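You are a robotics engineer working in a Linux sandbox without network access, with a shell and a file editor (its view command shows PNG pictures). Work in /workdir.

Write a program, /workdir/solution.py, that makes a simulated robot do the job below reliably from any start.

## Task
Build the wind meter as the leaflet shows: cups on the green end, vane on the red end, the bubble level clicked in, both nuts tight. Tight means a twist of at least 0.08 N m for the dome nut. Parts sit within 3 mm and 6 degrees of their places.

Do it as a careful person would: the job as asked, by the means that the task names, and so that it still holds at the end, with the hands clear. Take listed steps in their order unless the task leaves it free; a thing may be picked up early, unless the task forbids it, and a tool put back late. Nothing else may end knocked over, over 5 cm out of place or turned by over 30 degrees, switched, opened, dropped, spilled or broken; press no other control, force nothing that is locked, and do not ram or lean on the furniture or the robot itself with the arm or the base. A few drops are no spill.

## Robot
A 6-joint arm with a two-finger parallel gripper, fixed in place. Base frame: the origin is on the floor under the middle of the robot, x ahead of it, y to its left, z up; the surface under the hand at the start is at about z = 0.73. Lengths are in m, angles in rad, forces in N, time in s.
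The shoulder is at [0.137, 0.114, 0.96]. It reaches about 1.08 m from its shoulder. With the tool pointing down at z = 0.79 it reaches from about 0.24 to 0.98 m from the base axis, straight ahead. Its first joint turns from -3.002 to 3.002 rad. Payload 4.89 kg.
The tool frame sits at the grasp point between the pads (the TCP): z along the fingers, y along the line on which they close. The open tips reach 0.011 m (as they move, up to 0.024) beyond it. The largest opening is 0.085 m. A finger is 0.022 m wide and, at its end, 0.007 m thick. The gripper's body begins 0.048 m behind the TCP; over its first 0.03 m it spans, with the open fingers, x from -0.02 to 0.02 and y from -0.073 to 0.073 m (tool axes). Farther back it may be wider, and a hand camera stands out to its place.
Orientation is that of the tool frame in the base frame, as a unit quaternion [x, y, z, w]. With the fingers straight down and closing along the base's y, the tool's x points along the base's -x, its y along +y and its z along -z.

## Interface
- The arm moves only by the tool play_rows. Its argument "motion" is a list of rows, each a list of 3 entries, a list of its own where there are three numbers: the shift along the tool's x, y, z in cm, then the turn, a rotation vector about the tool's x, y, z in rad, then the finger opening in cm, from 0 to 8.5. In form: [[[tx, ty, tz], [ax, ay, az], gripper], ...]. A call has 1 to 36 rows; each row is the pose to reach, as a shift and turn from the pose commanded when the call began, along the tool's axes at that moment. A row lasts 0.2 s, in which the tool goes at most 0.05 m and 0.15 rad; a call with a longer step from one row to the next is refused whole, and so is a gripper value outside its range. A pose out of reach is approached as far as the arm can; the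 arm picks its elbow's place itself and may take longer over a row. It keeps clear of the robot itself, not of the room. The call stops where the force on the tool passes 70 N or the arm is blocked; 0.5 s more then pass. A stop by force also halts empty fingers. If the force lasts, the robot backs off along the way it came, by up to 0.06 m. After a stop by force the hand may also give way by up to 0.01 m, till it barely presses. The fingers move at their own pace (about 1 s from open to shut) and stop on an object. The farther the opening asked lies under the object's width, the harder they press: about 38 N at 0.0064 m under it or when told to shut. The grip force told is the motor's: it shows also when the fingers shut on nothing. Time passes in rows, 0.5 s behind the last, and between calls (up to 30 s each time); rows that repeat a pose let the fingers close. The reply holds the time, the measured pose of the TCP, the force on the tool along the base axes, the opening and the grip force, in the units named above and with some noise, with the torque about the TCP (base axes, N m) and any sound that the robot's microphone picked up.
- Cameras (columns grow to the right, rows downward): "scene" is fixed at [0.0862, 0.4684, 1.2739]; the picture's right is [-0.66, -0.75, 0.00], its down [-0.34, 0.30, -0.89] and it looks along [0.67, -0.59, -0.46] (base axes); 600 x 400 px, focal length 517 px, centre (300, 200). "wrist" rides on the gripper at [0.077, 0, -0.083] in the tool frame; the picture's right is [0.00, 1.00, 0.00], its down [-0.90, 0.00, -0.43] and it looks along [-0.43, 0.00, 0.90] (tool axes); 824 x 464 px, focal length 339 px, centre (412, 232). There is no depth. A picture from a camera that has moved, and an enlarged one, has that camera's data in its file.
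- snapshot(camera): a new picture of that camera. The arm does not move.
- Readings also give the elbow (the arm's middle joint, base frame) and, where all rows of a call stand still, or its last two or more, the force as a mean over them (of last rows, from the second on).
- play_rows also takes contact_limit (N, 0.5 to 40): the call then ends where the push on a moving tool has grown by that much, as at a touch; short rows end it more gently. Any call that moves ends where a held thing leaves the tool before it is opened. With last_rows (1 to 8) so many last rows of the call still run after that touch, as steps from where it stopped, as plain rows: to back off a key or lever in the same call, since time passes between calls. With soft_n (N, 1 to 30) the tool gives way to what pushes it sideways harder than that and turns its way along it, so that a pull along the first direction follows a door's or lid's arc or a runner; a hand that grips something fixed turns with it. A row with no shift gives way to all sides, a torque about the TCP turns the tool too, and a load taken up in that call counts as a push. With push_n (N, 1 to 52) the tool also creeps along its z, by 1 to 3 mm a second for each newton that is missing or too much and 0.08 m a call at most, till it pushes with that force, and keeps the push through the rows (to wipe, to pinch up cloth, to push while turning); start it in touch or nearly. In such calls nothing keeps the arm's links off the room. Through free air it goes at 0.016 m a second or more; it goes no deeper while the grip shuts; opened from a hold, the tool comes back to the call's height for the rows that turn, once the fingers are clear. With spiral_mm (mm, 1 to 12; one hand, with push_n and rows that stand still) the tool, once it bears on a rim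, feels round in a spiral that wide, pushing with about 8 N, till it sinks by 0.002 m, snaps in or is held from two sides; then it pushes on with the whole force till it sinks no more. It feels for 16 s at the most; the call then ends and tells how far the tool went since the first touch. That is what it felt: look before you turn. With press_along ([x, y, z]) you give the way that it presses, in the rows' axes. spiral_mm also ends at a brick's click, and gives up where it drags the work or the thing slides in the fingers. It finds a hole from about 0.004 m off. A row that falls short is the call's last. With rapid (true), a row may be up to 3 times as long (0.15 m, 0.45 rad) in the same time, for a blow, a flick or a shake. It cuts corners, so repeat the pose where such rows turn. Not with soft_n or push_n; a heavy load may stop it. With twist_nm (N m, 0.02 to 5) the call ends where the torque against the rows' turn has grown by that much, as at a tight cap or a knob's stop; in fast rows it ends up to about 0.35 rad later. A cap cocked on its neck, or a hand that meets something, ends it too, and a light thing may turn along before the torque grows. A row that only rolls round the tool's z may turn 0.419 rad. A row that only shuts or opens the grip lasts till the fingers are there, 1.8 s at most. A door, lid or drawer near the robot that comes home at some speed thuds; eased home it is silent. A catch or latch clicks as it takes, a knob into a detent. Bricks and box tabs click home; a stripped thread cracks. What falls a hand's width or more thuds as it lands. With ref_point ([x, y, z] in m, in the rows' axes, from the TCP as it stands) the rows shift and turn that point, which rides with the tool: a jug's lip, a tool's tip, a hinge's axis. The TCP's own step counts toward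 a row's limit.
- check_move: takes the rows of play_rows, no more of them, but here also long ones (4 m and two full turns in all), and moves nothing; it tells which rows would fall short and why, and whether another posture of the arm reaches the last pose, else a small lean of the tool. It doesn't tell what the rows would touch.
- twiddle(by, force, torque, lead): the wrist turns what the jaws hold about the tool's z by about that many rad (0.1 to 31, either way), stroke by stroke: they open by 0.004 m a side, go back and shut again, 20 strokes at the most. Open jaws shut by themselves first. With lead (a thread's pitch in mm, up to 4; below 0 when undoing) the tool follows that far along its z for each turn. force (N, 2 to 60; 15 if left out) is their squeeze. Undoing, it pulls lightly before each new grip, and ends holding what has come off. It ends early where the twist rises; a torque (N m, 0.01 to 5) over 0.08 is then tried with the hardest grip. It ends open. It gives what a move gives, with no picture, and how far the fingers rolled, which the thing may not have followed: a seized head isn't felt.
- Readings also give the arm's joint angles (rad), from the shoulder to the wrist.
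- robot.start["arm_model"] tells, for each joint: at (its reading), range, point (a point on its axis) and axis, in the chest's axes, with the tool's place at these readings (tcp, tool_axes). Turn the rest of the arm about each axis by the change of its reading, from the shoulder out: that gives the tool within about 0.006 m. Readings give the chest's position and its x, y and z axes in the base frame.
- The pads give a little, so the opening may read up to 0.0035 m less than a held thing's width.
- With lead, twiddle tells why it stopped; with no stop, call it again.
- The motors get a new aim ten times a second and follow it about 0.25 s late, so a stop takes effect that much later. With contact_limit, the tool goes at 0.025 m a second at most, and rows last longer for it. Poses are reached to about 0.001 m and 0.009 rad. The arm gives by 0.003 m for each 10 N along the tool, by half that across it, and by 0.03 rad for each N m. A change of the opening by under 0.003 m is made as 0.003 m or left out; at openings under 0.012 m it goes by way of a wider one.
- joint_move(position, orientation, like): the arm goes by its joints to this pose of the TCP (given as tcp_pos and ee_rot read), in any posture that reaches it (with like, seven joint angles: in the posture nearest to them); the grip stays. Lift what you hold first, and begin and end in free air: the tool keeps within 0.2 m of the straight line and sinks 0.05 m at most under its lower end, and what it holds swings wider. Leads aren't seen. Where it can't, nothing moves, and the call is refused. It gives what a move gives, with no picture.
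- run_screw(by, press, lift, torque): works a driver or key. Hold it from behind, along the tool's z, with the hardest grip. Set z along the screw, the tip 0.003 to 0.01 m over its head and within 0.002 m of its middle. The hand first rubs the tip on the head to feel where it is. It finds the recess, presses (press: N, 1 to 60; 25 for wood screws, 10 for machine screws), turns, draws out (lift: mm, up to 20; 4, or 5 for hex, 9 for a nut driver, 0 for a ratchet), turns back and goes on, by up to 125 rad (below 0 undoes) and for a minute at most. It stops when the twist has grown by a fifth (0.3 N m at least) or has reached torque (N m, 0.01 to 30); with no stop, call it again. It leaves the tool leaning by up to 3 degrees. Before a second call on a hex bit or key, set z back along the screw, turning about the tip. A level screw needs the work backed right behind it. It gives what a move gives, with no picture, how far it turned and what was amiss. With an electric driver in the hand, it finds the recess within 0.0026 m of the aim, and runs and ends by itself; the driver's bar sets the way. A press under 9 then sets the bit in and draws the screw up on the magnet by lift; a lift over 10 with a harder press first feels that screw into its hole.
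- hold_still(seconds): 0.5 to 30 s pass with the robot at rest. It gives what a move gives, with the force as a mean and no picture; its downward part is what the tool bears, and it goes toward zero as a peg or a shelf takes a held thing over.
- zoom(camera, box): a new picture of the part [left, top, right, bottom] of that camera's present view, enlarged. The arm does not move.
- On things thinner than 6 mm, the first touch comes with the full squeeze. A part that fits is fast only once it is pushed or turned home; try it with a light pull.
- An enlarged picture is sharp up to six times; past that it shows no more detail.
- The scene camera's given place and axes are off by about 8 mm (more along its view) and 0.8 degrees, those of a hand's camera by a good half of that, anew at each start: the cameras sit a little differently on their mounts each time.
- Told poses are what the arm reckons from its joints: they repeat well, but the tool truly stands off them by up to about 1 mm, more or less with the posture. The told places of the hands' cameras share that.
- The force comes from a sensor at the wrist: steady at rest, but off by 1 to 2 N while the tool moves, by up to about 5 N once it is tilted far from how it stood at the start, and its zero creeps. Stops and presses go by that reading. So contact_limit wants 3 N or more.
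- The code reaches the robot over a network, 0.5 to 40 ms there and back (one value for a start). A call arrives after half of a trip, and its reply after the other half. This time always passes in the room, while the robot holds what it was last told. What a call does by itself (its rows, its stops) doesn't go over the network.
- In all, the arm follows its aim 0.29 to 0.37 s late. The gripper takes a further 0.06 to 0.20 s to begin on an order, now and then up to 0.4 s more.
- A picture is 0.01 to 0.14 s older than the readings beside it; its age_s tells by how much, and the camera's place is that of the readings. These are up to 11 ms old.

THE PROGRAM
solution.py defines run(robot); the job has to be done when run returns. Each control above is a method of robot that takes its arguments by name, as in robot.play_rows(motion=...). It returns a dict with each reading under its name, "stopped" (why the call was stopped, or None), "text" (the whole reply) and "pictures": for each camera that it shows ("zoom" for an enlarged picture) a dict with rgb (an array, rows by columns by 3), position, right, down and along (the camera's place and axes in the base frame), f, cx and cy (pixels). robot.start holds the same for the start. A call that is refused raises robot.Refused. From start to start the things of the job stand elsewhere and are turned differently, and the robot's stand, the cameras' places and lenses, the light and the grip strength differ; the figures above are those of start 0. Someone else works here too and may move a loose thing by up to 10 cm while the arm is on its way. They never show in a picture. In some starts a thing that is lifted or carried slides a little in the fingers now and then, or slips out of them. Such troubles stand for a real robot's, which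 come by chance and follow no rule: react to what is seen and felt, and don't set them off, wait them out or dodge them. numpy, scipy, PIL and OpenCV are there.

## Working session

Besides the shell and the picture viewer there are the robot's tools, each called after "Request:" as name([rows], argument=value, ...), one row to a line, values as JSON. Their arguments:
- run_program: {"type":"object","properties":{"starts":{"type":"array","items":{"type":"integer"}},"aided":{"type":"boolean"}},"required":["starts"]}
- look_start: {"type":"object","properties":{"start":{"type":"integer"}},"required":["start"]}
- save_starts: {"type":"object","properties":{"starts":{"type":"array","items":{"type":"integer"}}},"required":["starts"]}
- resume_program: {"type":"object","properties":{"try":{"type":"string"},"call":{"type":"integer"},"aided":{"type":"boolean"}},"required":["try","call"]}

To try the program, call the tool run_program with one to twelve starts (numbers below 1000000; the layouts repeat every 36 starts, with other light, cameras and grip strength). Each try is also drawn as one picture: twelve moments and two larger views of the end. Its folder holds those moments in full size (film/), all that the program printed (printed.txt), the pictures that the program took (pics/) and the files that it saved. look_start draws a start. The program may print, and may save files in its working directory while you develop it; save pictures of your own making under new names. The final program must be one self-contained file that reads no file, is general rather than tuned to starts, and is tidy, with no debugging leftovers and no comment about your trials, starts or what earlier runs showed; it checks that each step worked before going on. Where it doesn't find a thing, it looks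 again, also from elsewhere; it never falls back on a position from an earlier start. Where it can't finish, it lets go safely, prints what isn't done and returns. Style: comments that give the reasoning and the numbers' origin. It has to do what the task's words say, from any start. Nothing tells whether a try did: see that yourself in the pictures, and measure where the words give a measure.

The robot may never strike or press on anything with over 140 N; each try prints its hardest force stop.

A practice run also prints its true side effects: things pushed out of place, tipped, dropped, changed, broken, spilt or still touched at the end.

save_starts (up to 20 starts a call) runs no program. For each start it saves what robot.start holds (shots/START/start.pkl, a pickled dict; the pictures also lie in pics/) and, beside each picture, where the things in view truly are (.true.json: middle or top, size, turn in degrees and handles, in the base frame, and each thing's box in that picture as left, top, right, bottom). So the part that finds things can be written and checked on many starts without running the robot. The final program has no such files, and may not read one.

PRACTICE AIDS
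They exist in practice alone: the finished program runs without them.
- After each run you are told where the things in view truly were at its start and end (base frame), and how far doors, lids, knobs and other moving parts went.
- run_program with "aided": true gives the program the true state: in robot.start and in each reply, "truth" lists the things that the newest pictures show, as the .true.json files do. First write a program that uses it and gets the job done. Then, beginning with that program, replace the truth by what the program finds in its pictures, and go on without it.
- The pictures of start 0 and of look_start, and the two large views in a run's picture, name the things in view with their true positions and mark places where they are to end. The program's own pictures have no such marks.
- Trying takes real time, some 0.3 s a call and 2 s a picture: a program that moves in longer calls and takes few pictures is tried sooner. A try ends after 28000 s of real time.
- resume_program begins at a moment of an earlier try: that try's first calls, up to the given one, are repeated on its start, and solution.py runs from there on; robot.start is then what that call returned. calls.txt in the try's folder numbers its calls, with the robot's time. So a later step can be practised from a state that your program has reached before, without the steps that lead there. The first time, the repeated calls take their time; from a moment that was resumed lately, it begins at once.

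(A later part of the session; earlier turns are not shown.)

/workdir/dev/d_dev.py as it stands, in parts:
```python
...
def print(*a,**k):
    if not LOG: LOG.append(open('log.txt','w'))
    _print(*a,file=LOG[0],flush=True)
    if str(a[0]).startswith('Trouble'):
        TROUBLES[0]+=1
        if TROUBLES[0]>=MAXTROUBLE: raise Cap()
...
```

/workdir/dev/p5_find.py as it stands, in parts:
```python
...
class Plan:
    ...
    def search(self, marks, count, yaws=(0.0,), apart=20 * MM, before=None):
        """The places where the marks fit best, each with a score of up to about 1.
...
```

```bash
cd /workdir/dev && sed -n 401,760p p8_job.py; cat p9_run.py
```

```text
        space, middle, inward = self.space(cross_arm), cross_arm.place[:3, 3], arm.bearing(cross_arm.middle) + np.pi
        # It stays within 4 cm and 24 degrees of where it stood.
        moves = sorted(itertools.product(np.arange(0, 41, 5) * MM, np.arange(-75, 76, 25) * DEG, np.arange(-24, 25, 3) * DEG),
                       key=lambda move: length(np.divide(move, (50 * MM, 10, 30 * DEG))))
        hands = [cross_arm.place @ pads_on(38 * MM, yaw, lean, width, 0) for lean in LEANS[:3] for yaw in (0, np.pi)]
        for way, veer, turned in moves:
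            changes = [shift(share * way * level_way(inward + veer)) @ about(middle, share * turned) for share in (0, 0.5, 1)]
            if in_reach(changes[-1], 8 * MM) and all(
                    space.tree.query(apply(change, cross_arm.points))[0].min() > 4 * MM for change in changes[1:]):
                hand = next((hand for hand in hands if arm.solve(raised(hand, 40 * MM)) is not None
                             and all(space.gap(change @ hand, width + PLAY) > 4 * MM for change in changes)), None)
                if hand is not None:
                    break
        else:
            raise Trouble("there is no room to bring the cross arm within reach")
        print("   bring", way, np.degrees([veer, turned]))    #DEV
        self.go(raised(hand, 40 * MM), width + PLAY)
        arm.move(raised(hand, 22 * MM))
        if arm.feel(-22 * MM * Z, step=3 * MM) or abs(arm.grip(width - SQUEEZE) - width) > 3 * MM:
            arm.grip(width + PLAY)
            self.rise(30 * MM)
            raise Trouble("the fingers missed the cross arm")
        before = arm.place
        arm.move(raised(hand, 2 * MM), raised(changes[-1] @ hand, 2 * MM), changes[-1] @ hand, step=4 * MM, rest=2)
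        print("   dragged", show(inverse(changes[-1] @ hand) @ arm.place), arm.force)    #DEV
        self.move_assembly(changes[-1] if length((arm.place - changes[-1] @ before)[:3, 3]) < 3 * MM else SAME)
        arm.grip(width + PLAY)
        self.rise(40 * MM)
        self.first_views = self.survey_again()
        if not in_reach(SAME, 2 * MM):
            raise Trouble("the cross arm did not come within reach")

    def click_level_in(self):
        arm = self.arm
        for _ in range(3):
            place = self.carry(LEVEL, round_grips(LEVEL), self.ends, self.level_seat, 3 * MM)
            arm.told = ""
            self.push(self.hand_for(place)[2, 3] + 1.5 * MM, 45, sound="snap")
            level = self.let_go(25 * MM)
            if "snap" not in arm.told:
                # The fingers may slide along it before it clicks; their tips cannot.
                level.place = raised(place, 1.5 * MM)
                self.inspect(level)
                if length((level.place - place)[:2, 3]) > 3 * MM:
                    continue
                hand = self.tips_over(raised(self.cross_arm.place, place[2, 3] + 12 * MM - MAT_TOP), 12 * MM)
                if self.press_with_tips(raised(hand, -0.5 * MM), 55, sound="snap") > 1 * MM and "snap" not in arm.told:
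                    continue
            level.place = place
            self.fitted.append(level)
            return
        raise Trouble("the bubble level does not click in")

    def slide_on(self, shape, end):
        """Sensors, housings and hubs slide freely down their shaft, so one that was dropped on it may be home."""
        dropped = end.part(shape)
        if dropped:
            if dropped.place[2, 3] < end.seat(shape)[2, 3] + 2 * MM:
                return
            self.take_back(dropped, end, round_grips(shape))
            self.draw_off(end)
        yaws = {VANE_HUB: [self.north], CUP_HUB: self.arm.bearing(end.tip) + np.array([90, 210, 330]) * DEG}.get(shape, YAWS)
        seat = self.slide_down(shape, round_grips(shape), end, lambda: end.seat(shape), yaws)
        self.note_fitted(self.let_go(end.top - end.heights[shape] + 15 * MM), seat, end)

    def press_bearing_on(self, end, drift):
        """It takes up to 30 N all the way: more than the pads hold, and a fingertip would cock it.

        So it is only started on the tip, and then driven home with the other end's hub.
        """
        arm, travel = self.arm, end.top - end.heights[BEARING]
        if end.part(drift):
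            self.take_back(end.part(drift), end, BOSS_GRIPS)
            self.lift_from_bearing(end)
        elif end.part(BEARING):
            self.find_tip(end, self.over(end))
        else:
            place = self.carry(BEARING, round_grips(BEARING, LEANS[:3]), [end], lambda: raised(end.seat(BEARING), travel - MM), MM)
            arm.feel(-7 * MM * Z)
            self.push(self.hand_for(place)[2, 3], 11, end)
            self.note_fitted(self.let_go(18 * MM), place, end)
        bearing = end.part(BEARING)
        for tries in range(5):
            height = self.bearing_height(end)
            if height < 1.5 * MM:
                bearing.place = end.seat(BEARING)
                return
            if height < 4.5 * MM and tries % 2:
                self.put_aside()
                self.centre_housing(end)
            self.slide_down(drift, BOSS_GRIPS, end, lambda: raised(end.seat(BEARING), height + 6 * MM))
            self.drive(end)
            self.lift_from_bearing(end)
        raise Trouble("the ball bearing is not home")

    def drive(self, end):
        """Push a bearing down with the hub that rests on it.

        Until the shaft has entered the hub, only friction of about 0.3 passes the inward force
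        on, and a tight bearing needs up to 0.5. So the hub first leans: by the 6 degrees of the
        bearing's play, more if that gains little. The strokes are too short to tip the cross arm far.
        """
        arm, lean, leaning, before = self.arm, 6 * DEG, 0.0, np.inf
        axis = unit(np.cross(self.cross_arm.middle - end.tip, Z))
        for _ in range(8):
            face = apply(arm.place, self.held.place[:3, 3])
            threaded = face[2] < end.tip[2] - 3 * MM
            if face[2] > before - 2 * MM:
                lean = min(lean + 3 * DEG, 12 * DEG)
            for angle in lean * np.array([0] if threaded else [1, 0.7, 0.4, 0]):
                hand = shift(face) @ turn((angle - leaning) * axis) @ shift(-face) @ arm.aim
                if arm.solve(hand) is not None:
                    break
            arm.move(hand)
            print("   stroke", threaded, np.degrees(angle), (face - end.tip) / MM)    #DEV
            leaning, before = angle, face[2]
            stroke = face[2] - 6 * MM - end.seat(BEARING)[2, 3] if threaded else 2 * MM
            self.push(arm.place[2, 3] - stroke, 48, end)
            if threaded:
                return
        self.ease(shift(face) @ turn(-leaning * axis) @ shift(-face) @ arm.aim)

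    def lift_from_bearing(self, end):
        end.part(BEARING).place = place = shift(apply(self.arm.place @ self.held.place, -6 * MM * Z))
        end.tip = np.r_[place[:2, 3], end.tip[2]]
        self.draw_off(end)
        self.find_tip(end, self.arm.aim)

    def draw_off(self, end):
        """Lift the held part off its shaft.

        A push leaves it strained between the pads, so it would bind, and 3 N would lift the
        cross arm with it. Letting go for a moment sets it square.
        """
        arm, low, width = self.arm, raised(self.arm.aim, 0.5 * MM), self.arm.opening + SQUEEZE
        height = max(end.tip[2] - (arm.place @ self.held.place)[2, 3], 0) + 12 * MM
        count = int(height / (6 * MM)) + 1
        for aside in [np.zeros(3)] + ASIDE[:4]:
            arm.move(low, step=2 * MM)
            arm.loaded = False
            arm.move(shift(aside) @ low, opening=width + 5 * MM, rest=4)
            arm.grip(width - SQUEEZE)
            arm.loaded = True
            for _ in range(count):
                self.rise(height / count, rest=2)
                print("      drawn", arm.force - arm.zero, arm.width)    #DEV
                if arm.force[2] < arm.zero[2] - 2.5:
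                    break
            else:
                return
        arm.move(raised(low, height), step=2 * MM)

    def bearing_height(self, end):
        """How far a bearing stands over its seat. Under load the arm's own height tells that too loosely."""
        bearing, seat, travel = end.part(BEARING), end.seat(BEARING), end.top - end.heights[BEARING]
        points = np.r_[apply(seat, BEARING.skin), apply(raised(seat, travel), BEARING.skin)]
        view = self.look_at([self.cross_arm] + end.parts, points, self.arm.aim, 35 * DEG)
        places = spread(raised(seat, travel / 2), (shift, Z, travel / 2 + 1 * MM, 0.5 * MM))
        place = places[rate_places([view], BEARING, places, 0.8 * MM).argmax()]
        if place[2, 3] < seat[2, 3] + travel / 2:
            place[:2, 3] = fit([view], SHAFT_TIP, shift(end.tip), slack([1, 1, 0.05], 0.01))[0][:2, 3]
        bearing.place, met = fit([view], BEARING, place, slack([0.2, 0.2, 2], 0.01))
        print("   bearing", round(met, 2), show(inverse(seat) @ bearing.place)); tile("bearing", [view], BEARING, bearing.place)    #DEV
        if met < 0.4:
            self.note_loose(bearing, end)
            raise Trouble("the ball bearing did not stay on its shaft")
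        return bearing.place[2, 3] - seat[2, 3]

    def centre_housing(self, end):
        """A housing has more play on its shaft than the bearing has in its recess, whose rim may so be in the way."""
        arm, housing = self.arm, end.part(TALL_HOUSING, SHORT_HOUSING)
        space, (width, tips) = self.space(*end.parts), np.array(HOLDS[housing.shape]) * MM
        hands = [housing.place @ pads_on(tips, yaw, lean, width) for yaw in YAWS for lean in LEANS[:3]]
        hand = max(hands, key=lambda hand: self.merit(space, hand, width, 50 * MM, MAT_TOP) + 9 * abs(hand[2, 2]))
        self.go(raised(hand, 65 * MM), width + PLAY)
        if not arm.feel(-65 * MM * Z, step=4 * MM):
            arm.grip(width - SQUEEZE)
            if self.rub(self.north, -2 * MM):
                arm.move(hand, step=1 * MM)
            arm.grip(width + PLAY)
        self.rise(hand[2, 3] + 65 * MM - arm.aim[2, 3])
        self.find_tip(end, arm.aim)

    def plug_in(self, shape, end, count=1):
        """Stand a cup, the tail or the pointer in a socket, unless so many are there already."""
        if sum(part.shape is shape for part in end.parts) < count:
            self.stand_in_socket(shape, end)
        else:
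            self.find_rotor(end, self.over(end))
        self.check_plugged(end, *list(end.filled.items())[-1])

    def stand_in_socket(self, shape, end):
        arm, hub = self.arm, end.rotor[0]
        free = end.free_sockets(shape)
        if not self.held:
            turns = np.arange(-180, 180, 15) * DEG
            options = list(itertools.product(free, turns))
            seats = [(hub.place @ socket_at(angle + turned), (3 + abs(turned)) * bool(turned)) for angle, turned in options]
            # The hub may be turned first, so its other parts count as they stand to the socket.
            others = np.concatenate([apply(inverse(socket_at(free[0])) @ socket_at(angle), kind.skin)
                                     for angle, kind in end.sockets.items() if angle != free[0]])
            grips = [grip for grip in stem_grips(shape) if hand_gap(grip.hand, grip.width + PLAY, others) > 3 * MM]
            part, grip, number = self.plan_pick(shape, grips, seats, 2 * PEG_DEPTH, end.rotor[1:])
            if options[number][1]:
                self.turn_rotor(end, options[number][1])
                self.inspect(part)
            self.take(part, grip)
        angle = free[self.choose_seat([hub.place @ socket_at(angle) for angle in free], 2 * PEG_DEPTH)]
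        self.find_rotor(end, self.hand_for(raised(hub.place @ socket_at(angle), 40 * MM)))
        seat = hub.place @ socket_at(angle)
        self.go(self.hand_for(raised(seat, 32 * MM)))
        self.check_held()
        arm.settle(self.hand_for(raised(seat, PEG_DEPTH + 5 * MM)))
        # Once the peg's 1.2 mm chamfer is in, the hub turns with it until the two squares agree.
        self.lower(seat, ((-4 * MM, 1 * MM),), 4.5 * MM, PEG_DEPTH - 0.5 * MM, heading(seat[:3, 1]))
        end.filled[angle] = self.let_go(30 * MM)
        self.note_fitted(end.filled[angle], seat, end)

    def check_plugged(self, end, angle, part):
        """A part's play lets it droop by some 5 degrees, which lifts its head by 1 mm, until the nut is on."""
        hub = end.rotor[0]
        for _ in range(2):
            try:
                self.inspect(part, [2, 4, 6])
            except Trouble:
                self.note_loose(part, end)
                raise
            seen, part.place = part.place, hub.place @ socket_at(angle)
            self.note_turn(end, wrap(heading(seen[:3, 0]) - heading(part.place[:3, 0])))
            off = inverse(part.place) @ seen
            print("   sits", show(off))    #DEV
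            if length(off[:2, 3]) < 3.5 * MM and off[2, 3] < 2.5 * MM and off[2, 2] > np.cos(11 * DEG):
                return
            self.press_with_tips(self.tips_over(part.place @ shift([4 * MM, 0, STEM_HALF]), 22 * MM), 10, end)
        raise Trouble(f"the {part.shape.name} does not sit in its socket")

    def align(self, end):
        """Turn a rotor as the leaflet draws it: a cup toward the middle, the pointer along the arrow."""
        hub = end.rotor[0]
        for _ in range(3):
            self.find_rotor(end, self.over(end))
            angle = wrap(self.north - heading(hub.place[:3, 0]), 2 * np.pi / (3 if hub.shape is CUP_HUB else 1))
            print("   off north %.1f" % np.degrees(angle))    #DEV
            if abs(angle) < 3 * DEG:
                return
            self.turn_rotor(end, angle)

    def screw_nut_on(self, end):
        """The thread takes six turns, after which the twist rises."""
        arm, width, travel = self.arm, HOLDS[NUT][0] * MM, end.top - end.heights[NUT]
        if not end.part(NUT):
            seat = self.carry(NUT, round_grips(NUT, LEANS[:1]), [end], lambda: end.seat(NUT), travel)
            arm.feel(-9 * MM * Z)
            print("   nut touch", show(inverse(seat) @ arm.place @ self.held.place))    #DEV
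            arm.move(raised(arm.aim, -1.5 * MM))
            self.things.append(self.held)
            self.note_fitted(self.held, raised(seat, 6 * MM), end)
            self.held, arm.loaded = None, False
        else:
            hand = shift(end.part(NUT).place[:3, 3]) @ pads_on(3 * MM, arm.bearing(end.tip), 0, width)
            self.go(raised(hand, 25 * MM), width + PLAY)
            if arm.feel(-25 * MM * Z, step=3 * MM):
                self.rise(25 * MM)
                raise Trouble("the fingers met something at a dome nut")
        nut, turned, stopped = end.part(NUT), 0.0, None
        for _ in range(6):
            rolled, stopped = arm.twiddle(min(31, 52 - turned), TIGHT)
            turned += rolled
            if stopped or turned > 48:
                break
        arm.grip(max(arm.width, width + PLAY))
        self.rise(30 * MM)
        nut.place = end.seat(NUT)
        views = self.find_rotor(end, self.over(end))
        places = spread(raised(end.seat(NUT), 3 * MM), (shift, Z, 5 * MM, 0.3 * MM))
        nut.place, met = fit(views, NUT, places[rate_places(views, NUT, places, 0.3 * MM).argmax()], slack([1, 1, 1], 0.01))
        print("   nut", round(met, 2), round(turned, 1), stopped, show(inverse(end.seat(NUT)) @ nut.place)); tile("nut", views, NUT, nut.place)    #DEV
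        if met < 0.3:
            self.note_loose(nut, end)
            raise Trouble("a dome nut did not stay on its shaft")
        if "twist" not in (stopped or "") or nut.place[2, 3] - end.seat(NUT)[2, 3] > 2 * MM:
            raise Trouble("a dome nut is not tight")

    def steps(self):
        """The leaflet's steps, in its order."""
        green, red = self.ends
        return [("find the parts", self.find_everything),
                ("bring the cross arm within reach", self.bring_near),
                ("click the bubble level in", self.click_level_in),
                ("put the speed sensor on", self.slide_on, SPEED_SENSOR, green),
                ("put the direction sensor on", self.slide_on, DIRECTION_SENSOR, red),
                ("put the tall housing on", self.slide_on, TALL_HOUSING, green),
                ("put the short housing on", self.slide_on, SHORT_HOUSING, red),
                ("press the green end's bearing on", self.press_bearing_on, green, VANE_HUB),
                ("press the red end's bearing on", self.press_bearing_on, red, CUP_HUB),
                ("put the cup hub on", self.slide_on, CUP_HUB, green),
                ("put the vane hub on", self.slide_on, VANE_HUB, red),
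                ("plug the first cup in", self.plug_in, CUP, green, 1),
                ("plug the second cup in", self.plug_in, CUP, green, 2),
                ("plug the third cup in", self.plug_in, CUP, green, 3),
                ("plug the tail in", self.plug_in, TAIL, red),
                ("plug the pointer in", self.plug_in, POINTER, red),
                ("turn the cups as drawn", self.align, green),
                ("turn the vane as drawn", self.align, red),
                ("screw the green end's nut tight", self.screw_nut_on, green),
                ("screw the red end's nut tight", self.screw_nut_on, red)]

    def attempt(self, step, *arguments):
        """Do a step, and again after a trouble. The bench is looked over from a new side each time."""
        last = None
        for slant in np.array([0, 0, 20, -12, 10, 0, 20, -12]) * DEG:
            try:
                if last:
                    self.recover(last, slant)
                return step(*arguments)
            except (Trouble, self.arm.robot.Refused) as trouble:
                print(f"Trouble: {trouble}")
                last = trouble
        raise Trouble(last)

    def recover(self, trouble, slant):
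        """Make sure of what is in doubt. A part that is still held gets one more try, and is then taken afresh."""
        arm, part = self.arm, self.held
        if part:
            # One that is on a shaft or in a socket is best left there.
            origin = apply(arm.place, part.place[:3, 3])
            sunk = max(end.tip[2] - origin[2] if length((end.tip - origin)[:2]) < 17 * MM else 0 for end in self.ends)
            if sunk > 0 or not arm.holding:
                self.astray.append(part.shape)
                if self.find_dropped(self.let_go(sunk + 15 * MM)):
                    return
        if self.all(CROSS_ARM) and not (self.held and isinstance(trouble, Misfit)):
            self.survey_again(slant)
        if not self.fit_to_use:
            self.put_aside()
        self.fit_to_use = False

    def put_aside(self):
        if self.held and self.arm.holding:
            places = self.spare_places(self.held)
            self.set_down(places[self.choose_seat([place for place, _ in places], 10 * MM, [cost for _, cost in places])][0])

    def withdraw(self):
        """Lay down what the hand still holds, and stand clear of the work."""
        self.put_aside()
        spot = self.arm.base + 0.45 * level_way(heading(self.arm.place[:3, 3] - self.arm.base)) + 0.07 * Z
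        self.go(shift(spot) @ pointing_down(self.arm.bearing(spot)))


def run(robot):
    job = Job(robot)
    steps = job.steps()
    try:
        while steps:
            job.attempt(*steps[0][1:])
            print(f"Done: {steps.pop(0)[0]}.")
        print("The wind meter is built.")
    except Trouble as trouble:
        print(f"Giving up, as {trouble}. Not done: {'; '.join(step[0] for step in steps)}.")
    try:
        job.withdraw()
    except (Trouble, robot.Refused) as trouble:
        print(f"The hand stays where it is, as {trouble}.")
```

```bash
cd /workdir/dev && cat sm.sh; echo ----; cat e10lib.py; echo ----; cat e11.py; echo ---; cat d_dev.py; cat mk.sh; cat e7.py; ls ../runs | tail -12
```

```text
cd /workdir/runs; d=$(ls -td */ | head -1); cd $d; echo $d; cat log.txt | sed 's/  */ /g; s/array//g' | cut -c1-${1:-260}; python - <<'E'
import cv2,numpy as np,glob
ims=[cv2.imread(f) for f in sorted(glob.glob('s*.jpg'))]
while len(ims)%6: ims.append(0*ims[0])
im=np.vstack([np.hstack(ims[k:k+6]) for k in range(0,len(ims),6)]); cv2.imwrite('/tmp/a.png',cv2.resize(im,None,fx=.7,fy=.7,interpolation=cv2.INTER_AREA))
E
----

def setup(robot):
    spy=Spy(robot); now=robot.start; spy.start=pickle.load(open('/workdir/shots/18/start.pkl','rb'))
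    job=Job(spy); arm=job.arm; arm.note(now); arm.aim=arm.place.copy(); arm.zero=arm.force; arm.opening=11.8*MM; arm.loaded=True
    job.held=Thing(BEARING,inverse(pads_on(0,0,0,18.8*MM)))
    job.things=[Thing(CROSS_ARM,shift([.853,-.065,MAT_TOP])@turn(-56.5*DEG*Z))]
    for end in job.ends: end.tip = apply(job.cross_arm.place @ end.offset, end.top * Z)
    print(show(arm.place),arm.force,arm.width,show(arm.place@job.held.place),job.red.tip)
    return spy,job,arm
def snap(job,label,c=[0]):
    arm=job.arm; v=job.eye.look(apply(arm.place@inverse(pads_on(0,0,0,18.8*MM)),BEARING.skin),12*MM); c[0]+=1
    im=cv2.resize((255*(v.rgb/255.)**.75).astype(np.uint8)[::-1,::-1,::-1].copy(),(618,348))[:,130:490].copy(); cv2.putText(im,'%d %s'%(c[0],label),(5,20),0,.6,(0,255,255),2); cv2.imwrite('s%02d.jpg'%c[0],im)
----
def run(robot):
    spy,job,arm=setup(robot); top=arm.aim.copy(); snap(job,'start'); top=arm.aim.copy()
    for dx,dy in [(0,0),(-.9,0),(-1.8,0),(-2.7,0),(-3.6,0),(.9,0),(-1.4,.9),(-1.4,-.9),(-1.4,0)]:
        g=top@shift([dx*MM,dy*MM,0]); arm.move(raised(g,2*MM),rest=1); arm.move(g,rest=3); arm.zero=arm.force
        a=inverse(top)@arm.place; out=[]
        for d in (2.7,3.6,4.5,5.4,6.3):
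            arm.move(raised(g,-d*MM),rest=3); f=(arm.force-arm.zero)@top[:3,:3]; out.append((show(inverse(top)@arm.place)[:3],f.round(1)))
            if -f[2]>4: break
        print((dx,dy),show(a)[:3],'|',*out); snap(job,'%.1f %.1f'%(dx,dy))
        arm.move(g)
---


# ---- development harness ----
import pickle, time, os, re, traceback
np.set_printoptions(precision=2, suppress=True, linewidth=200)
def show(T): return np.r_[T[:3,3]*1e3,Rotation.from_matrix(T[:3,:3]).as_euler('ZYX',degrees=True)].round(1)
class Cap(BaseException): pass
MAXCALLS=1500; MAXWALL=4500; T0=time.monotonic()
class Spy:
    def __init__(s,r): s._r=r; s.start=r.start; s.Refused=r.Refused; s.n=0; s.clock=0
    def __getattr__(s,k):
        f=getattr(s._r,k)
        def g(**kw):
            if s.n>MAXCALLS or time.monotonic()-T0>MAXWALL: print('CAP REACHED'); raise Cap()
            s.n+=1; r=f(**kw); s.clock=r.get('clock',s.clock)
            extra=[l for l in r['text'].split('\n') if l.strip() and not re.match(r'\s*(clock|tcp_pos|ee_rot|ft_|grip_w|grasp_f|joint angles|elbow|chest|mean force|zoom|picture|joints allow)',l)]
            extra=[l for l in extra if not l.startswith('stops so far')]
            if extra and k!='zoom' and VERBOSE: print('      [%d %s]'%(s.n,k),re.sub('the force on the tool changed.*?tool got','CONTACT',' | '.join(extra))[:300])
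            return r
        return g
VERBOSE=True
_print=print; LOG=[]
def print(*a,**k):
    if not LOG: LOG.append(open('log.txt','w'))
    _print(*a,file=LOG[0],flush=True)
    if str(a[0]).startswith('Trouble'):
        TROUBLES[0]+=1
        if TROUBLES[0]>=MAXTROUBLE: raise Cap()
TROUBLES=[0]; MAXTROUBLE=99
TILES=[0]
def tile(label,views,shape,place,size=330):
    TILES[0]+=1; print('      tile',TILES[0],label)
    for i,v in enumerate(views):
        im=(255*(v.rgb/255.)**.65).astype(np.uint8); uv=v.project(apply(place,v.outline(shape,place,400)[0]))
        a=v.project(apply(place,shape.skin)); lo,hi=np.maximum(a.min(0),0),np.minimum(a.max(0),v.size); c=(lo+hi)/2; k=size/((hi-lo).max()*1.25+10)
        M=np.array([[-k,0,size/2+k*c[0]],[0,-k,size/2+k*c[1]]]); im=cv2.warpAffine(im,M,(size,size),flags=cv2.INTER_CUBIC)
        for x,y in np.round(uv@M[:,:2].T+M[:,2]).astype(int):
            if 0<=x<size and 0<=y<size: im[y,x]=(255,0,255)
        cv2.putText(im,'%d %s'%(TILES[0],label),(2,12),0,.42,(255,255,0)); cv2.imwrite('t%03d_%d.jpg'%(TILES[0],i),im[...,::-1],[1,93])

def dump_held(job,v,kind):
    pickle.dump(dict(png=cv2.imencode('.png',v.rgb)[1],told=v.told,camera=v.camera,hand=v.hand,opening=v.opening,focal=v.focal,centre=v.centre,
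        name=job.held.shape.name,place=job.held.place,down=job.down,kind=kind),open('held_%04d.pkl'%job.arm.robot.n,'wb'))
def save_state(job):
    """pickles the job without reference to its classes"""
    seen={}
    def enc(o):
        if isinstance(o,Shape): return ('#shape',o.name)
        if isinstance(o,Spy): return ('#robot',)
        if isinstance(o,list) and o and isinstance(o[0],View): return []
        if type(o).__name__ in globals() and type(o) is globals()[type(o).__name__] and hasattr(o,'__dict__'):
            if id(o) in seen: return ('#ref',id(o))
            seen[id(o)]=1; return ('#obj',id(o),type(o).__name__,{k:enc(v) for k,v in o.__dict__.items() if not callable(v) or isinstance(v,Spy)})
        if isinstance(o,list): return [enc(v) for v in o]
        if isinstance(o,tuple): return ('#tuple',[enc(v) for v in o])
        if isinstance(o,dict): return ('#dict',[(enc(k),enc(v)) for k,v in o.items()])
        return o
    pickle.dump(enc(job),open('state_%d.pkl'%job.arm.robot.n,'wb'))
def load_state(f,spy):
    seen={}; shapes={v.name:v for v in list(globals().values()) if isinstance(v,Shape)}
    def dec(o):
        if isinstance(o,list): return [dec(v) for v in o]
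        if isinstance(o,tuple):
            if o[0]=='#shape': return shapes[o[1]]
            if o[0]=='#robot': return spy
            if o[0]=='#ref': return seen[o[1]]
            if o[0]=='#tuple': return tuple(dec(v) for v in o[1])
            if o[0]=='#dict': return {dec(k):dec(v) for k,v in o[1]}
            x=seen[o[1]]=object.__new__(globals()[o[2]])
            for k,v in o[3].items(): setattr(x,k,dec(v))
            return x
        return o
    spy.n=int(re.findall(r'state_(\d+)',f)[0]); return dec(pickle.load(open(f,'rb')))
def resume_state(spy,pattern):
    import glob
    best=None
    for f in glob.glob('/workdir/runs/'+pattern):
        job=load_state(f,spy); d=length(job.arm.place[:3,3]-spy.start['tcp_pos'])
        if best is None or d<best[0]: best=(d,f)
    print('resumed',best); job=load_state(best[1],spy); Thing.score=1.0
    fresh=object.__new__(Job); Bench.__init__,old=(lambda *a:None),Bench.__init__; Job.__init__(fresh,spy); Bench.__init__=old
    for e,f in zip(job.ends,fresh.ends): e.heights=f.heights
    for o,f in [(job,fresh)]+list(zip(job.ends,fresh.ends)):
        for k,v in f.__dict__.items():
            if k not in o.__dict__: setattr(o,k,v)
    for k in ('refuted','first_views','astray'): job.__dict__.setdefault(k,[])
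    return job
#!/bin/bash
cd /workdir/dev; cat p[0-9]*.py d_dev.py "$@" > ../solution.py; python -m pyflakes ../solution.py 2>/dev/null | head; python -m py_compile ../solution.py

def run(robot):
    spy=Spy(robot)
    if RESUME: job=resume_state(spy,RESUME)
    else: job=Job(spy); job.k=0
    steps=job.steps()
    try:
        while job.k<min(len(steps),LAST):
            print('##',job.k,steps[job.k][0],'call',spy.n,'t',spy.clock,'wall',round(time.monotonic()-T0)); job.arm.told=''; save_state(job)
            job.attempt(*steps[job.k][1:]); job.k+=1
        print('## done call',spy.n,'t',spy.clock); job.arm.told=''; save_state(job)
        job.look_at([job.cross_arm]+job.fitted,job.cross_arm.points,job.over(job.green),50*DEG,distance=.3)
    except Trouble as e: print('GAVE UP',e); _print('GAVE UP',job.k,e)
    except Cap: _print('CAP'); return
    except Exception: print(traceback.format_exc()); _print('CRASH'); return
    try: job.withdraw()
    except Exception: print(traceback.format_exc())
LAST=20; MAXTROUBLE=12; MAXWALL=4800
RESUME=None
030_start7
030_start9
031_start14
031_start2
031_start7
031_start9
032_start18
032_start19
032_start20
032_start21
034_start18
035_start18
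```

```bash
cd /workdir/dev && (timeout 500 python t15.py 4 8 2>&1 | tail -15); cat t15.py | head -60
```

```text
== 4 [86, 127, 80]
   turned -75.0 0.042 [0 0 0] []
   lay nearer wind cup [878.52 288.46 741.32 143.7   -7.47 127.24] [671.73 -16.62 742.78 165.79 -12.66  90.  ] [ 834.37  328.12  766.5  -164.01   -3.   -160.56]
   turned -135.0 0.042 [0 0 0] []
   turned 29.87362008568142 0.042 [0 0 0] []
== calls 649 pics 154 t 839 cpu 57
== 8 [0, 28, 114]
   lay nearer wind cup [765.87 121.25 750.   100.21  -2.6   28.44] [ 656.2  -119.67  747.99  -23.96   -7.49   65.  ] [ 747.51  180.26  768.73 -130.82    1.67 -153.51]
   turned -90.0 0.042 [0 0 0] []
   turned 25.960903192794508 0.042 [0 0 0] []
== calls 636 pics 154 t 797 cpu 63
"""offline smoke test of the planning: perfect robot, stubbed vision"""
exec(open('/workdir/dev/tl.py').read())
import re,traceback,builtins
VERB='-v' in sys.argv
def print(*a,**k):
    if VERB or str(a[0]).startswith(('==','Trouble','   bring','   turned','!!','   lay','   drag [')): builtins.print(*[x for x in a],**k)
def tile(*a,**k): pass
def dump_held(*a): pass
def locate(views,shape,place,*a,**k): return place,.9
def fit(views,shape,place,*a,**k): return place,.9
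search=fit
def rate_places(views,shape,places,*a,**k):
    r=np.zeros(len(places)); r[len(places)//2 if shape is not NUT else 7]=1; return r
class Fake:
    class Refused(Exception): pass
    def __init__(s,n):
        s.start=start_of(n); s.P=pose(Rotation.from_quat(s.start['ee_rot']).as_matrix(),s.start['tcp_pos']); s.flip=False; s.w=.085; s.cmd=.085; s.n=0; s.t=0; s.pics=0
        s.mount=inverse(s.P)@told_camera(s.start['pictures']['wrist']); s.j=np.array(s.start['joint angles']); s.tw=0
    def reply(s,**k):
        s.n+=1
        return dict(dict(tcp_pos=s.P[:3,3].copy(),ee_rot=Rotation.from_matrix(s.P[:3,:3]).as_quat(),ft_force=[0,0,0],grip_width=s.w,text='snap',stopped=None),**{'joint angles':s.j},**k)
    def setp(s,P):
        s.P=P; j=s.arm.solve(P,s.flip)
        if j is None: print('!! out of reach',show(P),s.flip)
        else:
            if np.abs(j-s.j[s.arm.real]).max()>1 and not s.jump: print('!! joint jump',j,s.j[s.arm.real])
            s.j=s.j.copy(); s.j[s.arm.real]=j
        s.jump=False
    jump=False
    def play_rows(s,motion,**k):
        P0=s.P; last=SAME; assert len(motion)<=36
        for t,a,g in motion:
            M=pose(turn(a)[:3,:3],np.array(t)/100); d=inverse(last)@M; last=M
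            assert length(d[:3,3])<=.05 and length(turn_vector(d))<=.15,show(d); assert 0<=g<=8.5
            s.setp(P0@M); s.t+=.2
        g/=100; s.t+=.6
        if abs(g-s.cmd)>1e-6:
            s.w=max(g+.007,.006)-(.001 if g==0 else 0) if g<s.cmd and length(last[:3,3])<1e-6 else g; s.cmd=g
        return s.reply()
    def zoom(s,camera,box):
        C=s.P@s.mount; s.pics+=1; s.n+=1
        return dict(pictures=dict(zoom=dict(rgb=np.zeros((20,30,3),np.uint8),position=C[:3,3],right=C[:3,0],down=C[:3,1],along=C[:3,2],f=339,cx=15,cy=10)))
    def joint_move(s,position,orientation,like):
        s.flip=like[s.arm.real[4]]<0; s.jump=True; s.setp(pose(Rotation.from_quat(orientation).as_matrix(),position)); return s.reply()
    def twiddle(s,**k):
        s.tw+=1; s.w=s.cmd=.032; return s.reply(**{'fingers rolled':19,'stopped':None if s.tw%2 else 'twist'})
for n in [int(a) for a in sys.argv[1:] if a[0]!='-']:
    rb=Fake(n); job=Job(rb); rb.arm=job.arm; cor,job.mat,things=pickle.load(open(f'/tmp/k{n}.pkl','rb'))
    job.things=[Thing(SH[a],b) for a,b in things]
    job.things += [Thing(BEARING_STAND, raised(t.place, -ORIGIN_HEIGHT[BEARING])) for t in job.all(BEARING)]
    for t in job.things:
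        if t.shape in PEGGED and job.holders(t): t.place=shift([*t.place[:2,3],.7645])@turn(heading(t.place[:3,0])*Z)
    for end in job.ends: end.tip = apply(job.cross_arm.place @ end.offset, end.top * Z)
    job.survey_again=lambda s=0: job.overview(s)
    def drag(part,job=job):
        Hands.drag_clear(job,part); part.place=shift((job.arm.place[:3,3]-apply(part.place,BOWL))*(1,1,0))@part.place
    job.drag_clear=drag
    job.lower=lambda seat,*a,job=job: job.arm.move(job.hand_for(seat))
    def bh(end,job=job,st={}):
        Job.bearing_height(job,end); st[id(end)]=st.get(id(end),0)+1; return [.036,.003,0][min(st[id(end)],3)-1]
```

```bash
cd /workdir/runs && for d in 02[4-9]_* 03[01]_*; do [ -f $d/log.txt ] && awk -v d=$d '/^## .*bearing on/{f=1} f&&/in hand/{g=1} f&&g&&/push/{s=s" | "$2" "$3" "$4" "$5" "$6} f&&g&&/eased/{print d, s; s=""; f=0; g=0}' $d/log.txt; done | cut -c1-220; cat 034_start18/log.txt | cut -c1-200 | head -30
```

```text
024_start8  | 0.4 [-1.04 0.67 4.3 ] | 0.2 [-1.77 1.19 9.18] [-0.01 | -0.7 [-2.07 3.15 12.76] [0.29
024_start8  | -0.1 [-0.75 0.5 4.83] [ | -0.6 [-0.54 0.26 9.71] [ | -1.0 [-0.35 -1.54 12.96] [
025_start8  | 0.5 [-1.21 0.53 3.77] [ | 0.3 [-2.08 1.04 8.85] [ | -0.3 [-1.51 2.62 12.5 ]
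025_start8  | 0.2 [-1.09 0.49 5.57] [ | -0.3 [-2.06 0.45 8.9 ] | -0.7 [-1.81 -1.35 12.7 ]
026_start6  | -0.3 [-0.56 -1.16 4.34] [-0.1 | -0.6 [-1.64 -1.24 9.86] [-0.1 | -1.2 [-2.75 0.12 13.15] [0.3
026_start6  | -0.2 [-1.03 -0.51 4.13] [0.26 | -0.8 [-1.29 -1.06 9.03] [0.56 | -2.1 [ 0.49 -1.28 11.16]
026_start8  | 0.2 [-1.32 0.48 5.45] [0.1 | -0.1 [-1.68 0.96 9.07] [0.3 | -0.4 [-1.23 2.5 12.53] [0.5
026_start8  | 0.5 [-0.71 1.1 5.24] [0.16 | 0.1 [-2.14 -0.24 8.63] [0.26 | -0.3 [-2.84 -1.18 12.08] [
027_start6  | -0.4 [-0.07 -0.44 4.07] [0.05 | -0.9 [-0.86 -0.71 8.71] [-0.05 | -1.9 [-2.27 0.9 12.04] [0.55
027_start8  | 0.5 [-0.76 0.61 4.21] [0.41 | 0.3 [-1.51 1.07 9.24] [0.61 | -0.2 [-0.73 2.6 12.84] [0.51
028_start6  | -0.2 [-0.68 -0.84 4.08] [-0.24 | -1.0 [-0.92 -0.94 8.52] [-0.04 | -1.7 [-2.61 0.18 12.12] [0.36
028_start6  | 0.4 [-0.95 0.27 4.24] [-0.3 | -0.1 [-1.19 -0.39 9.39] [ | -1.0 [-0.38 -2.43 12.96] [0.6
028_start8  | 0.8 [-0.46 0.98 5.22] [ | 0.6 [-0.99 1.32 9.01] [0.51 | -0.0 [-0.47 3.01 12.72] [
028_start8  | -0.3 [-0.18 0.48 3.72] [0.07 | -0.7 [-0.66 0.64 8.48] [0.27 | -1.1 [-0.55 -0.77 11.72] [0.37
029_start1  | 0.8 [0.08 0.44 3.05] [0.22 | 0.6 [-0.75 0.94 8.58] [0.32 | 0.3 [-1.2 3.49 12.55] [0.52
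029_start1  | 0.5 [-0.53 0.39 5.61] [0.38 | 0.3 [-0.82 0.27 9.04] [ | -0.2 [-1.01 -2.11 13.06] [
029_start16  | 1.1 [-0.28 0.44 3.59] [-0.22 | 0.8 [-1.07 0.87 9. ] | 0.4 [-2.02 3.14 12.91] [
029_start16  | 0.0 [-1.01 0.52 4.26] [-0.56 | -0.3 [-1.69 0.32 9.44] [-0.26 | -0.6 [-2.13 -1.54 12.9 ]
029_start4  | -0.3 [-1.11 -1.15 4.24] [0.41 | -1.1 [-1.53 -0.76 8.87] [0.41 | -1.6 [-1.59 1.18 12.5 ]
029_start4  | -0.1 [-1.19 -0.52 4.24] [-0.22 | -0.4 [-1.82 -0.85 9.62] [ | -0.5 [-3.49 -3.65 13.2 ]
030_start10  | -0.0 [-1.28 0.46 5.48] 0.0 | -0.1 [-1.82 0.71 9.31] -0.09999964104759838 | -1.9 [-2.11 3.05 10.66] 0.3008027347926475 | -4.6 [-1.75 3.28 10.62] 0.20107103096166662
030_start10  | 0.3 [-0.35 0.48 4.89] 0.0 | 0.1 [-1. 0.42 8.46] -0.195821433004837 | -1.0 [-0.82 -1.71 10.41] 0.10393640942659654 | -4.0 [-0.7 -2.25 9.24] 0.11197066665881546
030_start4  | -2.0 [-1.32 0.53 6.95] -0.10051744722622498 | -2.5 [-1.8 2.3 10.79] 0.19922265622747773 | -3.0 [-1.52 4.28 14.33] 0.39870420362995546
030_start4  | 0.1 [-0.86 0.03 6.09] 0.0 | -0.2 [-1.87 -1.03 10.21] -0.08828832118334735 | -0.5 [-0.94 -2.89 13.32] -0.2803801965284169
030_start7  | 0.4 [-0.47 -0.18 4.11] 0.0 | 0.1 [-1.11 0.01 9.14] -0.09940812601499621 | -1.2 [-1. 1.75 11.59] 0.000887155105914377
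030_start7  | -0.3 [-0.63 0.29 4.34] -0.09993911558736807 | -0.7 [-1.6 -1.38 9.07] -0.09296109993303582 | -1.9 [-2.47 -3.01 11.03] 0.027912062617332825
030_start9  | -0.1 [0.05 1.19 4.27] 0.0 | -0.5 [0.03 1.86 9.31] 0.13892110094759091 | -1.1 [ 1.16 4.39 13.28]
030_start9  | 0.5 [0.15 1.08 3.97] 0.0 | 0.3 [0.07 0.86 9.05] -0.20635633693033142 | -0.0 [-1.51 0.01 12.27] -0.06118660912689945
031_start14  | -0.7 [-0.75 0.1 5.48] 0.0 | -1.3 [0.81 1.26 8.98] 0.10011353226641997 | -2.1 [-1.3 2.39 12.16] 0.40056772585325473
031_start14  | 0.3 [-0.6 0.5 4.14] 0.0 | -0.4 [-1.29 0.66 8.63] -0.29956783128588904 | -0.8 [-2.1 -1.59 12.23] 0.0012882086959300966
031_start2  | 1.6 [-1.23 0.69 7.83] -0.19999997643967307 | 1.5 [-1.51 3.25 12.61] 0.0 | 0.3 [-1.54 3.36 15.04] 0.20009705439662925 | -0.7 [-1.85 5.12 18.49] 0.40014556981478044 | -3.0 [-1.24 5.7 19.51] 0.4999999410991862
031_start2  | -0.2 [-0.55 0.28 4.04] -0.09994312668184706 | -0.9 [-1. 0.23 8.68] -0.2998293800455689 | -1.7 [-1.89 -1.95 12.11] -0.17290901370763379
031_start7  | -0.2 [-1.47 0.27 6.03] 0.0 | -0.5 [-1.43 2.12 9.53] 0.20019590500430104 | -1.4 [-1.8 2.59 11.84] 0.10058867826091202
031_start7  | 0.0 [-1.14 0.52 5.71] 0.0 | -0.5 [-1.3 0.4 8.84] -0.19356318309934947 | -1.6 [-0.4 -0.93 11.09] 0.003168208136005081
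031_start9  | 0.8 [-0.64 1. 4.13] 0.0 | 0.2 [-0.66 1.69 8.79] -0.14617013238293816 | -1.4 [ 1.16 3.48 11.15]
031_start9  | 0.5 [-0.39 0.84 3.82] -0.06790456546672859 | 0.2 [-0.75 0.71 8.93] -0.34502786606679836 | -0.2 [-1.83 -1.61 12.23] 0.14681920839961737
[ 909.3 -159.9  878.2  164.9   -0.1  179.9] [0.17 0.36 0.32] 0.0186 [ 909.3 -159.8  854.   -15.1    0.1    0.1] [ 0.92 -0.16  0.85]
      [2 play_rows] stopped in row 7: CONTACT
  aim [ 909.3 -159.4  875.3  164.9   -0.1  179.9] at [ 909.6 -159.5  875.3  164.9   -0.1  179.9] [ 0.03 -0.36  0.68] 0.0186
  aim [ 909.  -159.1  875.4  164.9   -0.1  179.9] at [ 909.3 -159.2  875.4  164.9   -0.1  179.9] [-0.09 -0.28  0.35] 0.0186
  aim [ 909.  -159.1  872.9  164.9   -0.1  179.9] at [ 909.2 -159.2  875.3  165.3    0.2  180. ] [-0.82  0.    5.24] 0.0186
      push 1.1 [-0.82  0.    5.24] -0.26122579709828025 0.0186 ['[-0.02, 0.0, 0.01]']
  aim [ 908.8 -158.9  870.4  164.9   -0.1  179.9] at [ 908.7 -159.4  874.8  165.3    0.5  179.9] [ 0.75 -0.03  7.41] 0.0186
      push 0.3 [ 0.75 -0.03  7.41] 0.016011564959325698 0.0186 ['[-0.07, -0.05, 0.02]']
  aim [ 908.5 -158.4  867.9  164.9   -0.1  179.9] at [ 908.7 -159.   872.6  165.3    0.5  179.9] [0.24 0.13 7.97] 0.0179
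      push -1.7 [0.24 0.13 7.97] 0.984833762943279 0.0179 ['[-0.06, -0.05, 0.01]']
  aim [ 908.4 -158.3  865.4  164.9   -0.1  179.9] at [ 909.1 -159.2  871.3  165.2    0.5 -179.8] [-0.77 -0.66 10.18] 0.0179
      push -2.6 [-0.77 -0.66 10.18] 0.17637821692682717 0.0179 ['[-0.1, -0.03, 0.02]']
  aim [ 908.1 -157.8  862.9  164.9   -0.1  179.9] at [ 907.7 -157.8  864.2  165.3    0.1  180. ] [-1.79  0.45  5.71] 0.0179
      push -10.0 [-1.79  0.45  5.71] 2.0097911941680637 0.0179 ['[-0.08, 0.09, 0.02]']
  aim [ 909.  -159.1  864.7  164.9   -0.1  179.9] at [ 908.1 -158.5  864.9  165.3   -0.   179.9] [-2.21  1.41  1.41] 0.0179
      eased [-2.21  1.41  1.41] [ 908.09 -158.88  864.67] 0.0179
  aim [ 908.3 -158.7  864.7  164.9   -0.1  179.9] at [ 908.1 -158.9  864.7  165.3    0.1  180. ] [-0.15  0.07  0.33] 0.0179
      eased [-0.15  0.07  0.33] [ 908.06 -158.87  864.75] 0.0179
  aim [ 908.2 -158.7  864.7  164.9   -0.1  179.9] at [ 908.1 -158.9  864.7  165.3    0.1  180. ] [0.13 0.05 0.16] 0.0285
  aim [ 908.2 -158.7  882.7  164.9   -0.1  179.9] at [ 908.1 -158.9  882.8  165.3    0.1  180. ] [-0.17  0.14 -0.52] 0.0285
```

```bash
cd /workdir/runs && python - <<'E'
import glob,re
for f in sorted(glob.glob('03[01]_*/log.txt')+glob.glob('029_*/log.txt')):
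    L=open(f).read().split('\n'); st=0; out=[]
    for l in L:
        if l.startswith('##'):
            if out: print(f[:12],name,out)
            out=[]; name=l[3:30]; st='bearing' in l or 'level' in l
        if st and 'took' in l: out.append('T'+l.split()[1])
        if st and l.strip().startswith('push'):
            m=re.search(r' (0\.0\d+) \[',l)
            if m:
                w=round(float(m.group(1))*1e3,1)
                if not out or out[-1]!=w: out.append(w)
E
```

```text
029_start1/l 2 click the bubble level in ['T19.5', 19.5]
029_start1/l 7 press the green end's bea ['T18.9', 18.9, 'T14.7', 14.7]
029_start1/l 8 press the red end's beari ['T18.9', 18.9, 'T14.4', 14.4, 14.1, 13.5, 14.1]
029_start16/ 2 click the bubble level in ['T19.6', 19.6]
029_start16/ 7 press the green end's bea ['T18.8', 18.8, 'T14.4', 14.4]
029_start16/ 8 press the red end's beari ['T18.8', 18.8, 'T14.4', 14.1]
029_start4/l 2 click the bubble level in ['T19.6', 19.6]
029_start4/l 7 press the green end's bea ['T18.9', 18.9, 'T14.7', 14.7]
030_start10/ 2 click the bubble level in ['T19.5', 19.5]
030_start10/ 7 press the green end's bea ['T18.9', 18.9, 'T41.1', 'T14.7', 14.7]
030_start10/ 8 press the red end's beari ['T18.9', 18.9, 18.0, 'T14.7', 14.7]
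030_start4/l 2 click the bubble level in ['T19.6', 19.6]
030_start4/l 7 press the green end's bea ['T18.9', 18.9, 'T14.7', 14.7]
030_start4/l 8 press the red end's beari ['T18.9', 18.9, 'T14.7', 14.7, 15.0, 14.7]
030_start7/l 2 click the bubble level in ['T19.7', 19.7]
030_start7/l 7 press the green end's bea ['T18.9', 18.9, 'T41.6', 'T14.9', 14.9]
030_start9/l 2 click the bubble level in ['T19.5', 19.5]
030_start9/l 7 press the green end's bea ['T17.9', 17.9, 'T14.8', 14.8]
030_start9/l 8 press the red end's beari ['T18.7', 18.7, 'T14.3', 14.3, 14.0]
031_start14/ 2 click the bubble level in ['T19.8', 19.8]
031_start14/ 7 press the green end's bea ['T18.6', 18.6, 'T14.8', 14.8]
031_start14/ 8 press the red end's beari ['T18.6', 18.6, 'T14.4', 14.4, 'T14.4']
031_start2/l 2 click the bubble level in ['T19.5', 'T19.5', 19.5]
031_start2/l 7 press the green end's bea ['T18.7', 'T14.5', 14.5, 14.0, 'T14.0']
031_start2/l 8 press the red end's beari ['T18.7', 18.7, 'T14.5', 14.5, 14.0]
031_start7/l 2 click the bubble level in ['T19.7', 19.7]
031_start7/l 7 press the green end's bea ['T18.9', 18.9, 'T41.6', 'T41.3', 'T14.9', 14.9]
031_start7/l 8 press the red end's beari ['T18.9', 18.9, 'T14.3', 14.3, 14.0]
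031_start9/l 2 click the bubble level in ['T19.5', 19.5]
031_start9/l 7 press the green end's bea ['T17.9', 17.9, 'T14.8', 14.8]
031_start9/l 8 press the red end's beari ['T18.7', 18.7, 'T14.3', 14.3, 14.0]
```

```bash
cd /workdir/runs && cut -c1-330 035_start18/log.txt | sed 's/  */ /g; s/array//g'; ls 034_start18 034_start18/pics | head -40; cat ../dev/e10.py 2>/dev/null; cat ../dev/ed.py
```

```text
[ 909.3 -159.9 878.2 164.9 -0.1 179.9] [0.17 0.36 0.32] 0.0186 [ 909.3 -159.8 854. -15.1 0.1 0.1] [ 0.92 -0.16 0.85]
(0, 0) [-0.3 -0. -0.1] | (([-0.1, -0.1, 2.9]), ([-0.1, 0.1, -0.5])) (([-0.3, -0.1, 2.9]), ([-0.1, 0.2, -2.4])) (([ 0.4, -0.2, 3. ]), ([-0.5, 0. , -4.6]))
(-0.9, 0) [-0.1 0.6 0.2] | (([-0.3, 0.5, 3. ]), ([-0.1, -0.1, 0.1])) (([-0.3, 0.5, 3. ]), ([-0.1, -0.2, -2. ])) (([-0.3, 0.5, 3. ]), ([-0.2, -0.2, -2.5])) (([-0.3, 0.5, 3.1]), ([ 0.1, -0.2, -4.4]))
(-1.8, 0) [-1.2 -0.3 0.2] | (([-1.2, -0.1, 2.8]), ([-0.3, 0. , -0.4])) (([-1.2, -0.1, 3.1]), ([-0.3, 0. , -2.2])) (([-1.2, -0.1, 3.1]), ([-0.4, -0.1, -3. ])) (([-1.2, -0.2, 3.1]), ([-0.1, 0. , -4.8]))
(-2.7, 0) [-2.5 0.3 0.2] | (([-2.8, 0.1, 2.9]), ([ 0. , 0.1, -0.5])) (([-2.8, 0.1, 3. ]), ([ 0.2, 0.1, -2.2])) (([-2.8, 0.1, 3. ]), ([ 0.5, 0.1, -4.4]))
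(-3.6, 0) [-3.2 0.5 0.3] | (([-3.3, -0.3, 2.6]), ([-0.1, 0.1, -0.2])) (([-3.2, 0. , 3.7]), ([-0.3, -0. , -0.4])) (([-3.4, -0. , 3.9]), ([-0.7, -0.3, -2. ])) (([-3.4, -0. , 3.9]), ([-0.1, -0.2, -4.5]))
(0.9, 0) [1.3 0. 0.1] | (([1.1, 0.1, 3. ]), ([ 0.3, 0. , -0.6])) (([1.2, 0.1, 3. ]), ([ 0.3, 0. , -2.7])) (([1.2, 0. , 3. ]), ([ 0.6, -0. , -4.6]))
(-1.4, 0.9) [-1.1 0.7 0.2] | (([-0.9, 0.7, 3.2]), ([-0.1, -0.1, -0.4])) (([-1. , 0.7, 3.3]), ([-0.1, -0. , -2.3])) (([-0.9, 0.7, 3.3]), ([-0.3, -0. , -2.9])) (([-0.9, 0.7, 3.3]), ([-0. , -0. , -4.8]))
(-1.4, -0.9) [-1.1 -0.5 0.1] | (([-1.4, -1.1, 2.6]), ([-0.2, -0.1, -0.3])) (([-1.4, -1.1, 3.1]), ([-0.2, -0.1, -1.5])) (([-1.2, -1.2, 3.1]), ([ 0. , -0.1, -4.1]))
(-1.4, 0) [-1.2 0.1 0.2] | (([-1.3, 0.2, 2.5]), ([-0.2, 0.2, -0.2])) (([-1.2, 0.3, 3. ]), ([-0.2, 0.4, -1.5])) (([-1.2, 0.3, 3. ]), ([-0.3, 0.3, -2.9])) (([-1.4, 0.4, 3.2]), ([-0. , 0.4, -4.7]))
034_start18:
calls.txt
film
film.png
log.txt
pics
printed.txt
s01.jpg
s02.jpg
s03.jpg
s04.jpg
s05.jpg
s06.jpg
s07.jpg
s08.jpg
s09.jpg
s10.jpg
s11.jpg
s12.jpg
solution.py

034_start18/pics:
399_zoom.json
399_zoom.png
401_zoom.json
401_zoom.png
403_zoom.json
403_zoom.png
405_zoom.json
405_zoom.png
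407_zoom.json
407_zoom.png
409_zoom.json
409_zoom.png
411_zoom.json
411_zoom.png
413_zoom.json
413_zoom.png
415_zoom.json
415_zoom.png

def setup(robot):
    spy=Spy(robot); now=robot.start; spy.start=pickle.load(open('/workdir/shots/18/start.pkl','rb'))
    job=Job(spy); arm=job.arm; arm.note(now); arm.aim=arm.place.copy(); arm.zero=arm.force; arm.opening=11.8*MM; arm.loaded=True
    job.held=Thing(BEARING,inverse(pads_on(0,0,0,18.8*MM)))
    job.things=[Thing(CROSS_ARM,shift([.853,-.065,MAT_TOP])@turn(-56.5*DEG*Z))]
    for end in job.ends: end.tip = apply(job.cross_arm.place @ end.offset, end.top * Z)
    print(show(arm.place),arm.force,arm.width,show(arm.place@job.held.place),job.red.tip)
    return spy,job,arm
def snap(job,label,c=[0]):
    arm=job.arm; v=job.eye.look(apply(arm.place@inverse(pads_on(0,0,0,18.8*MM)),BEARING.skin),12*MM); c[0]+=1
    im=cv2.resize((255*(v.rgb/255.)**.75).astype(np.uint8)[::-1,::-1,::-1].copy(),(618,348))[:,130:490].copy(); cv2.putText(im,'%d %s'%(c[0],label),(5,20),0,.6,(0,255,255),2); cv2.imwrite('s%02d.jpg'%c[0],im)
def run(robot):
    spy,job,arm=setup(robot); height=arm.aim[2,3]-4*MM; snap(job,'start')
    mv=arm.move
    def move(*a,**k):
        r=mv(*a,**k); print('  aim',show(arm.aim),'at',show(arm.place),arm.force-arm.zero,arm.width); snap(job,'%.1f N'%(arm.force-arm.zero)[2]); return r
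    arm.move=move
    arm.feel(-7*MM*Z); job.push(height,11,job.red); job.let_go(18*MM)
def edit(f,*pairs):
    f='/workdir/dev/'+f; s=open(f).read()
    for a,b in zip(pairs[::2],pairs[1::2]):
        if isinstance(a,tuple):
            i=s.index(a[0]); j=len(s) if a[1] is None else s.index(a[1],i+1); s=s[:i]+b+s[j:]
        else:
            assert s.count(a)>=1,(f,a); s=s.replace(a,b)
    open(f,'w').write(s)
```

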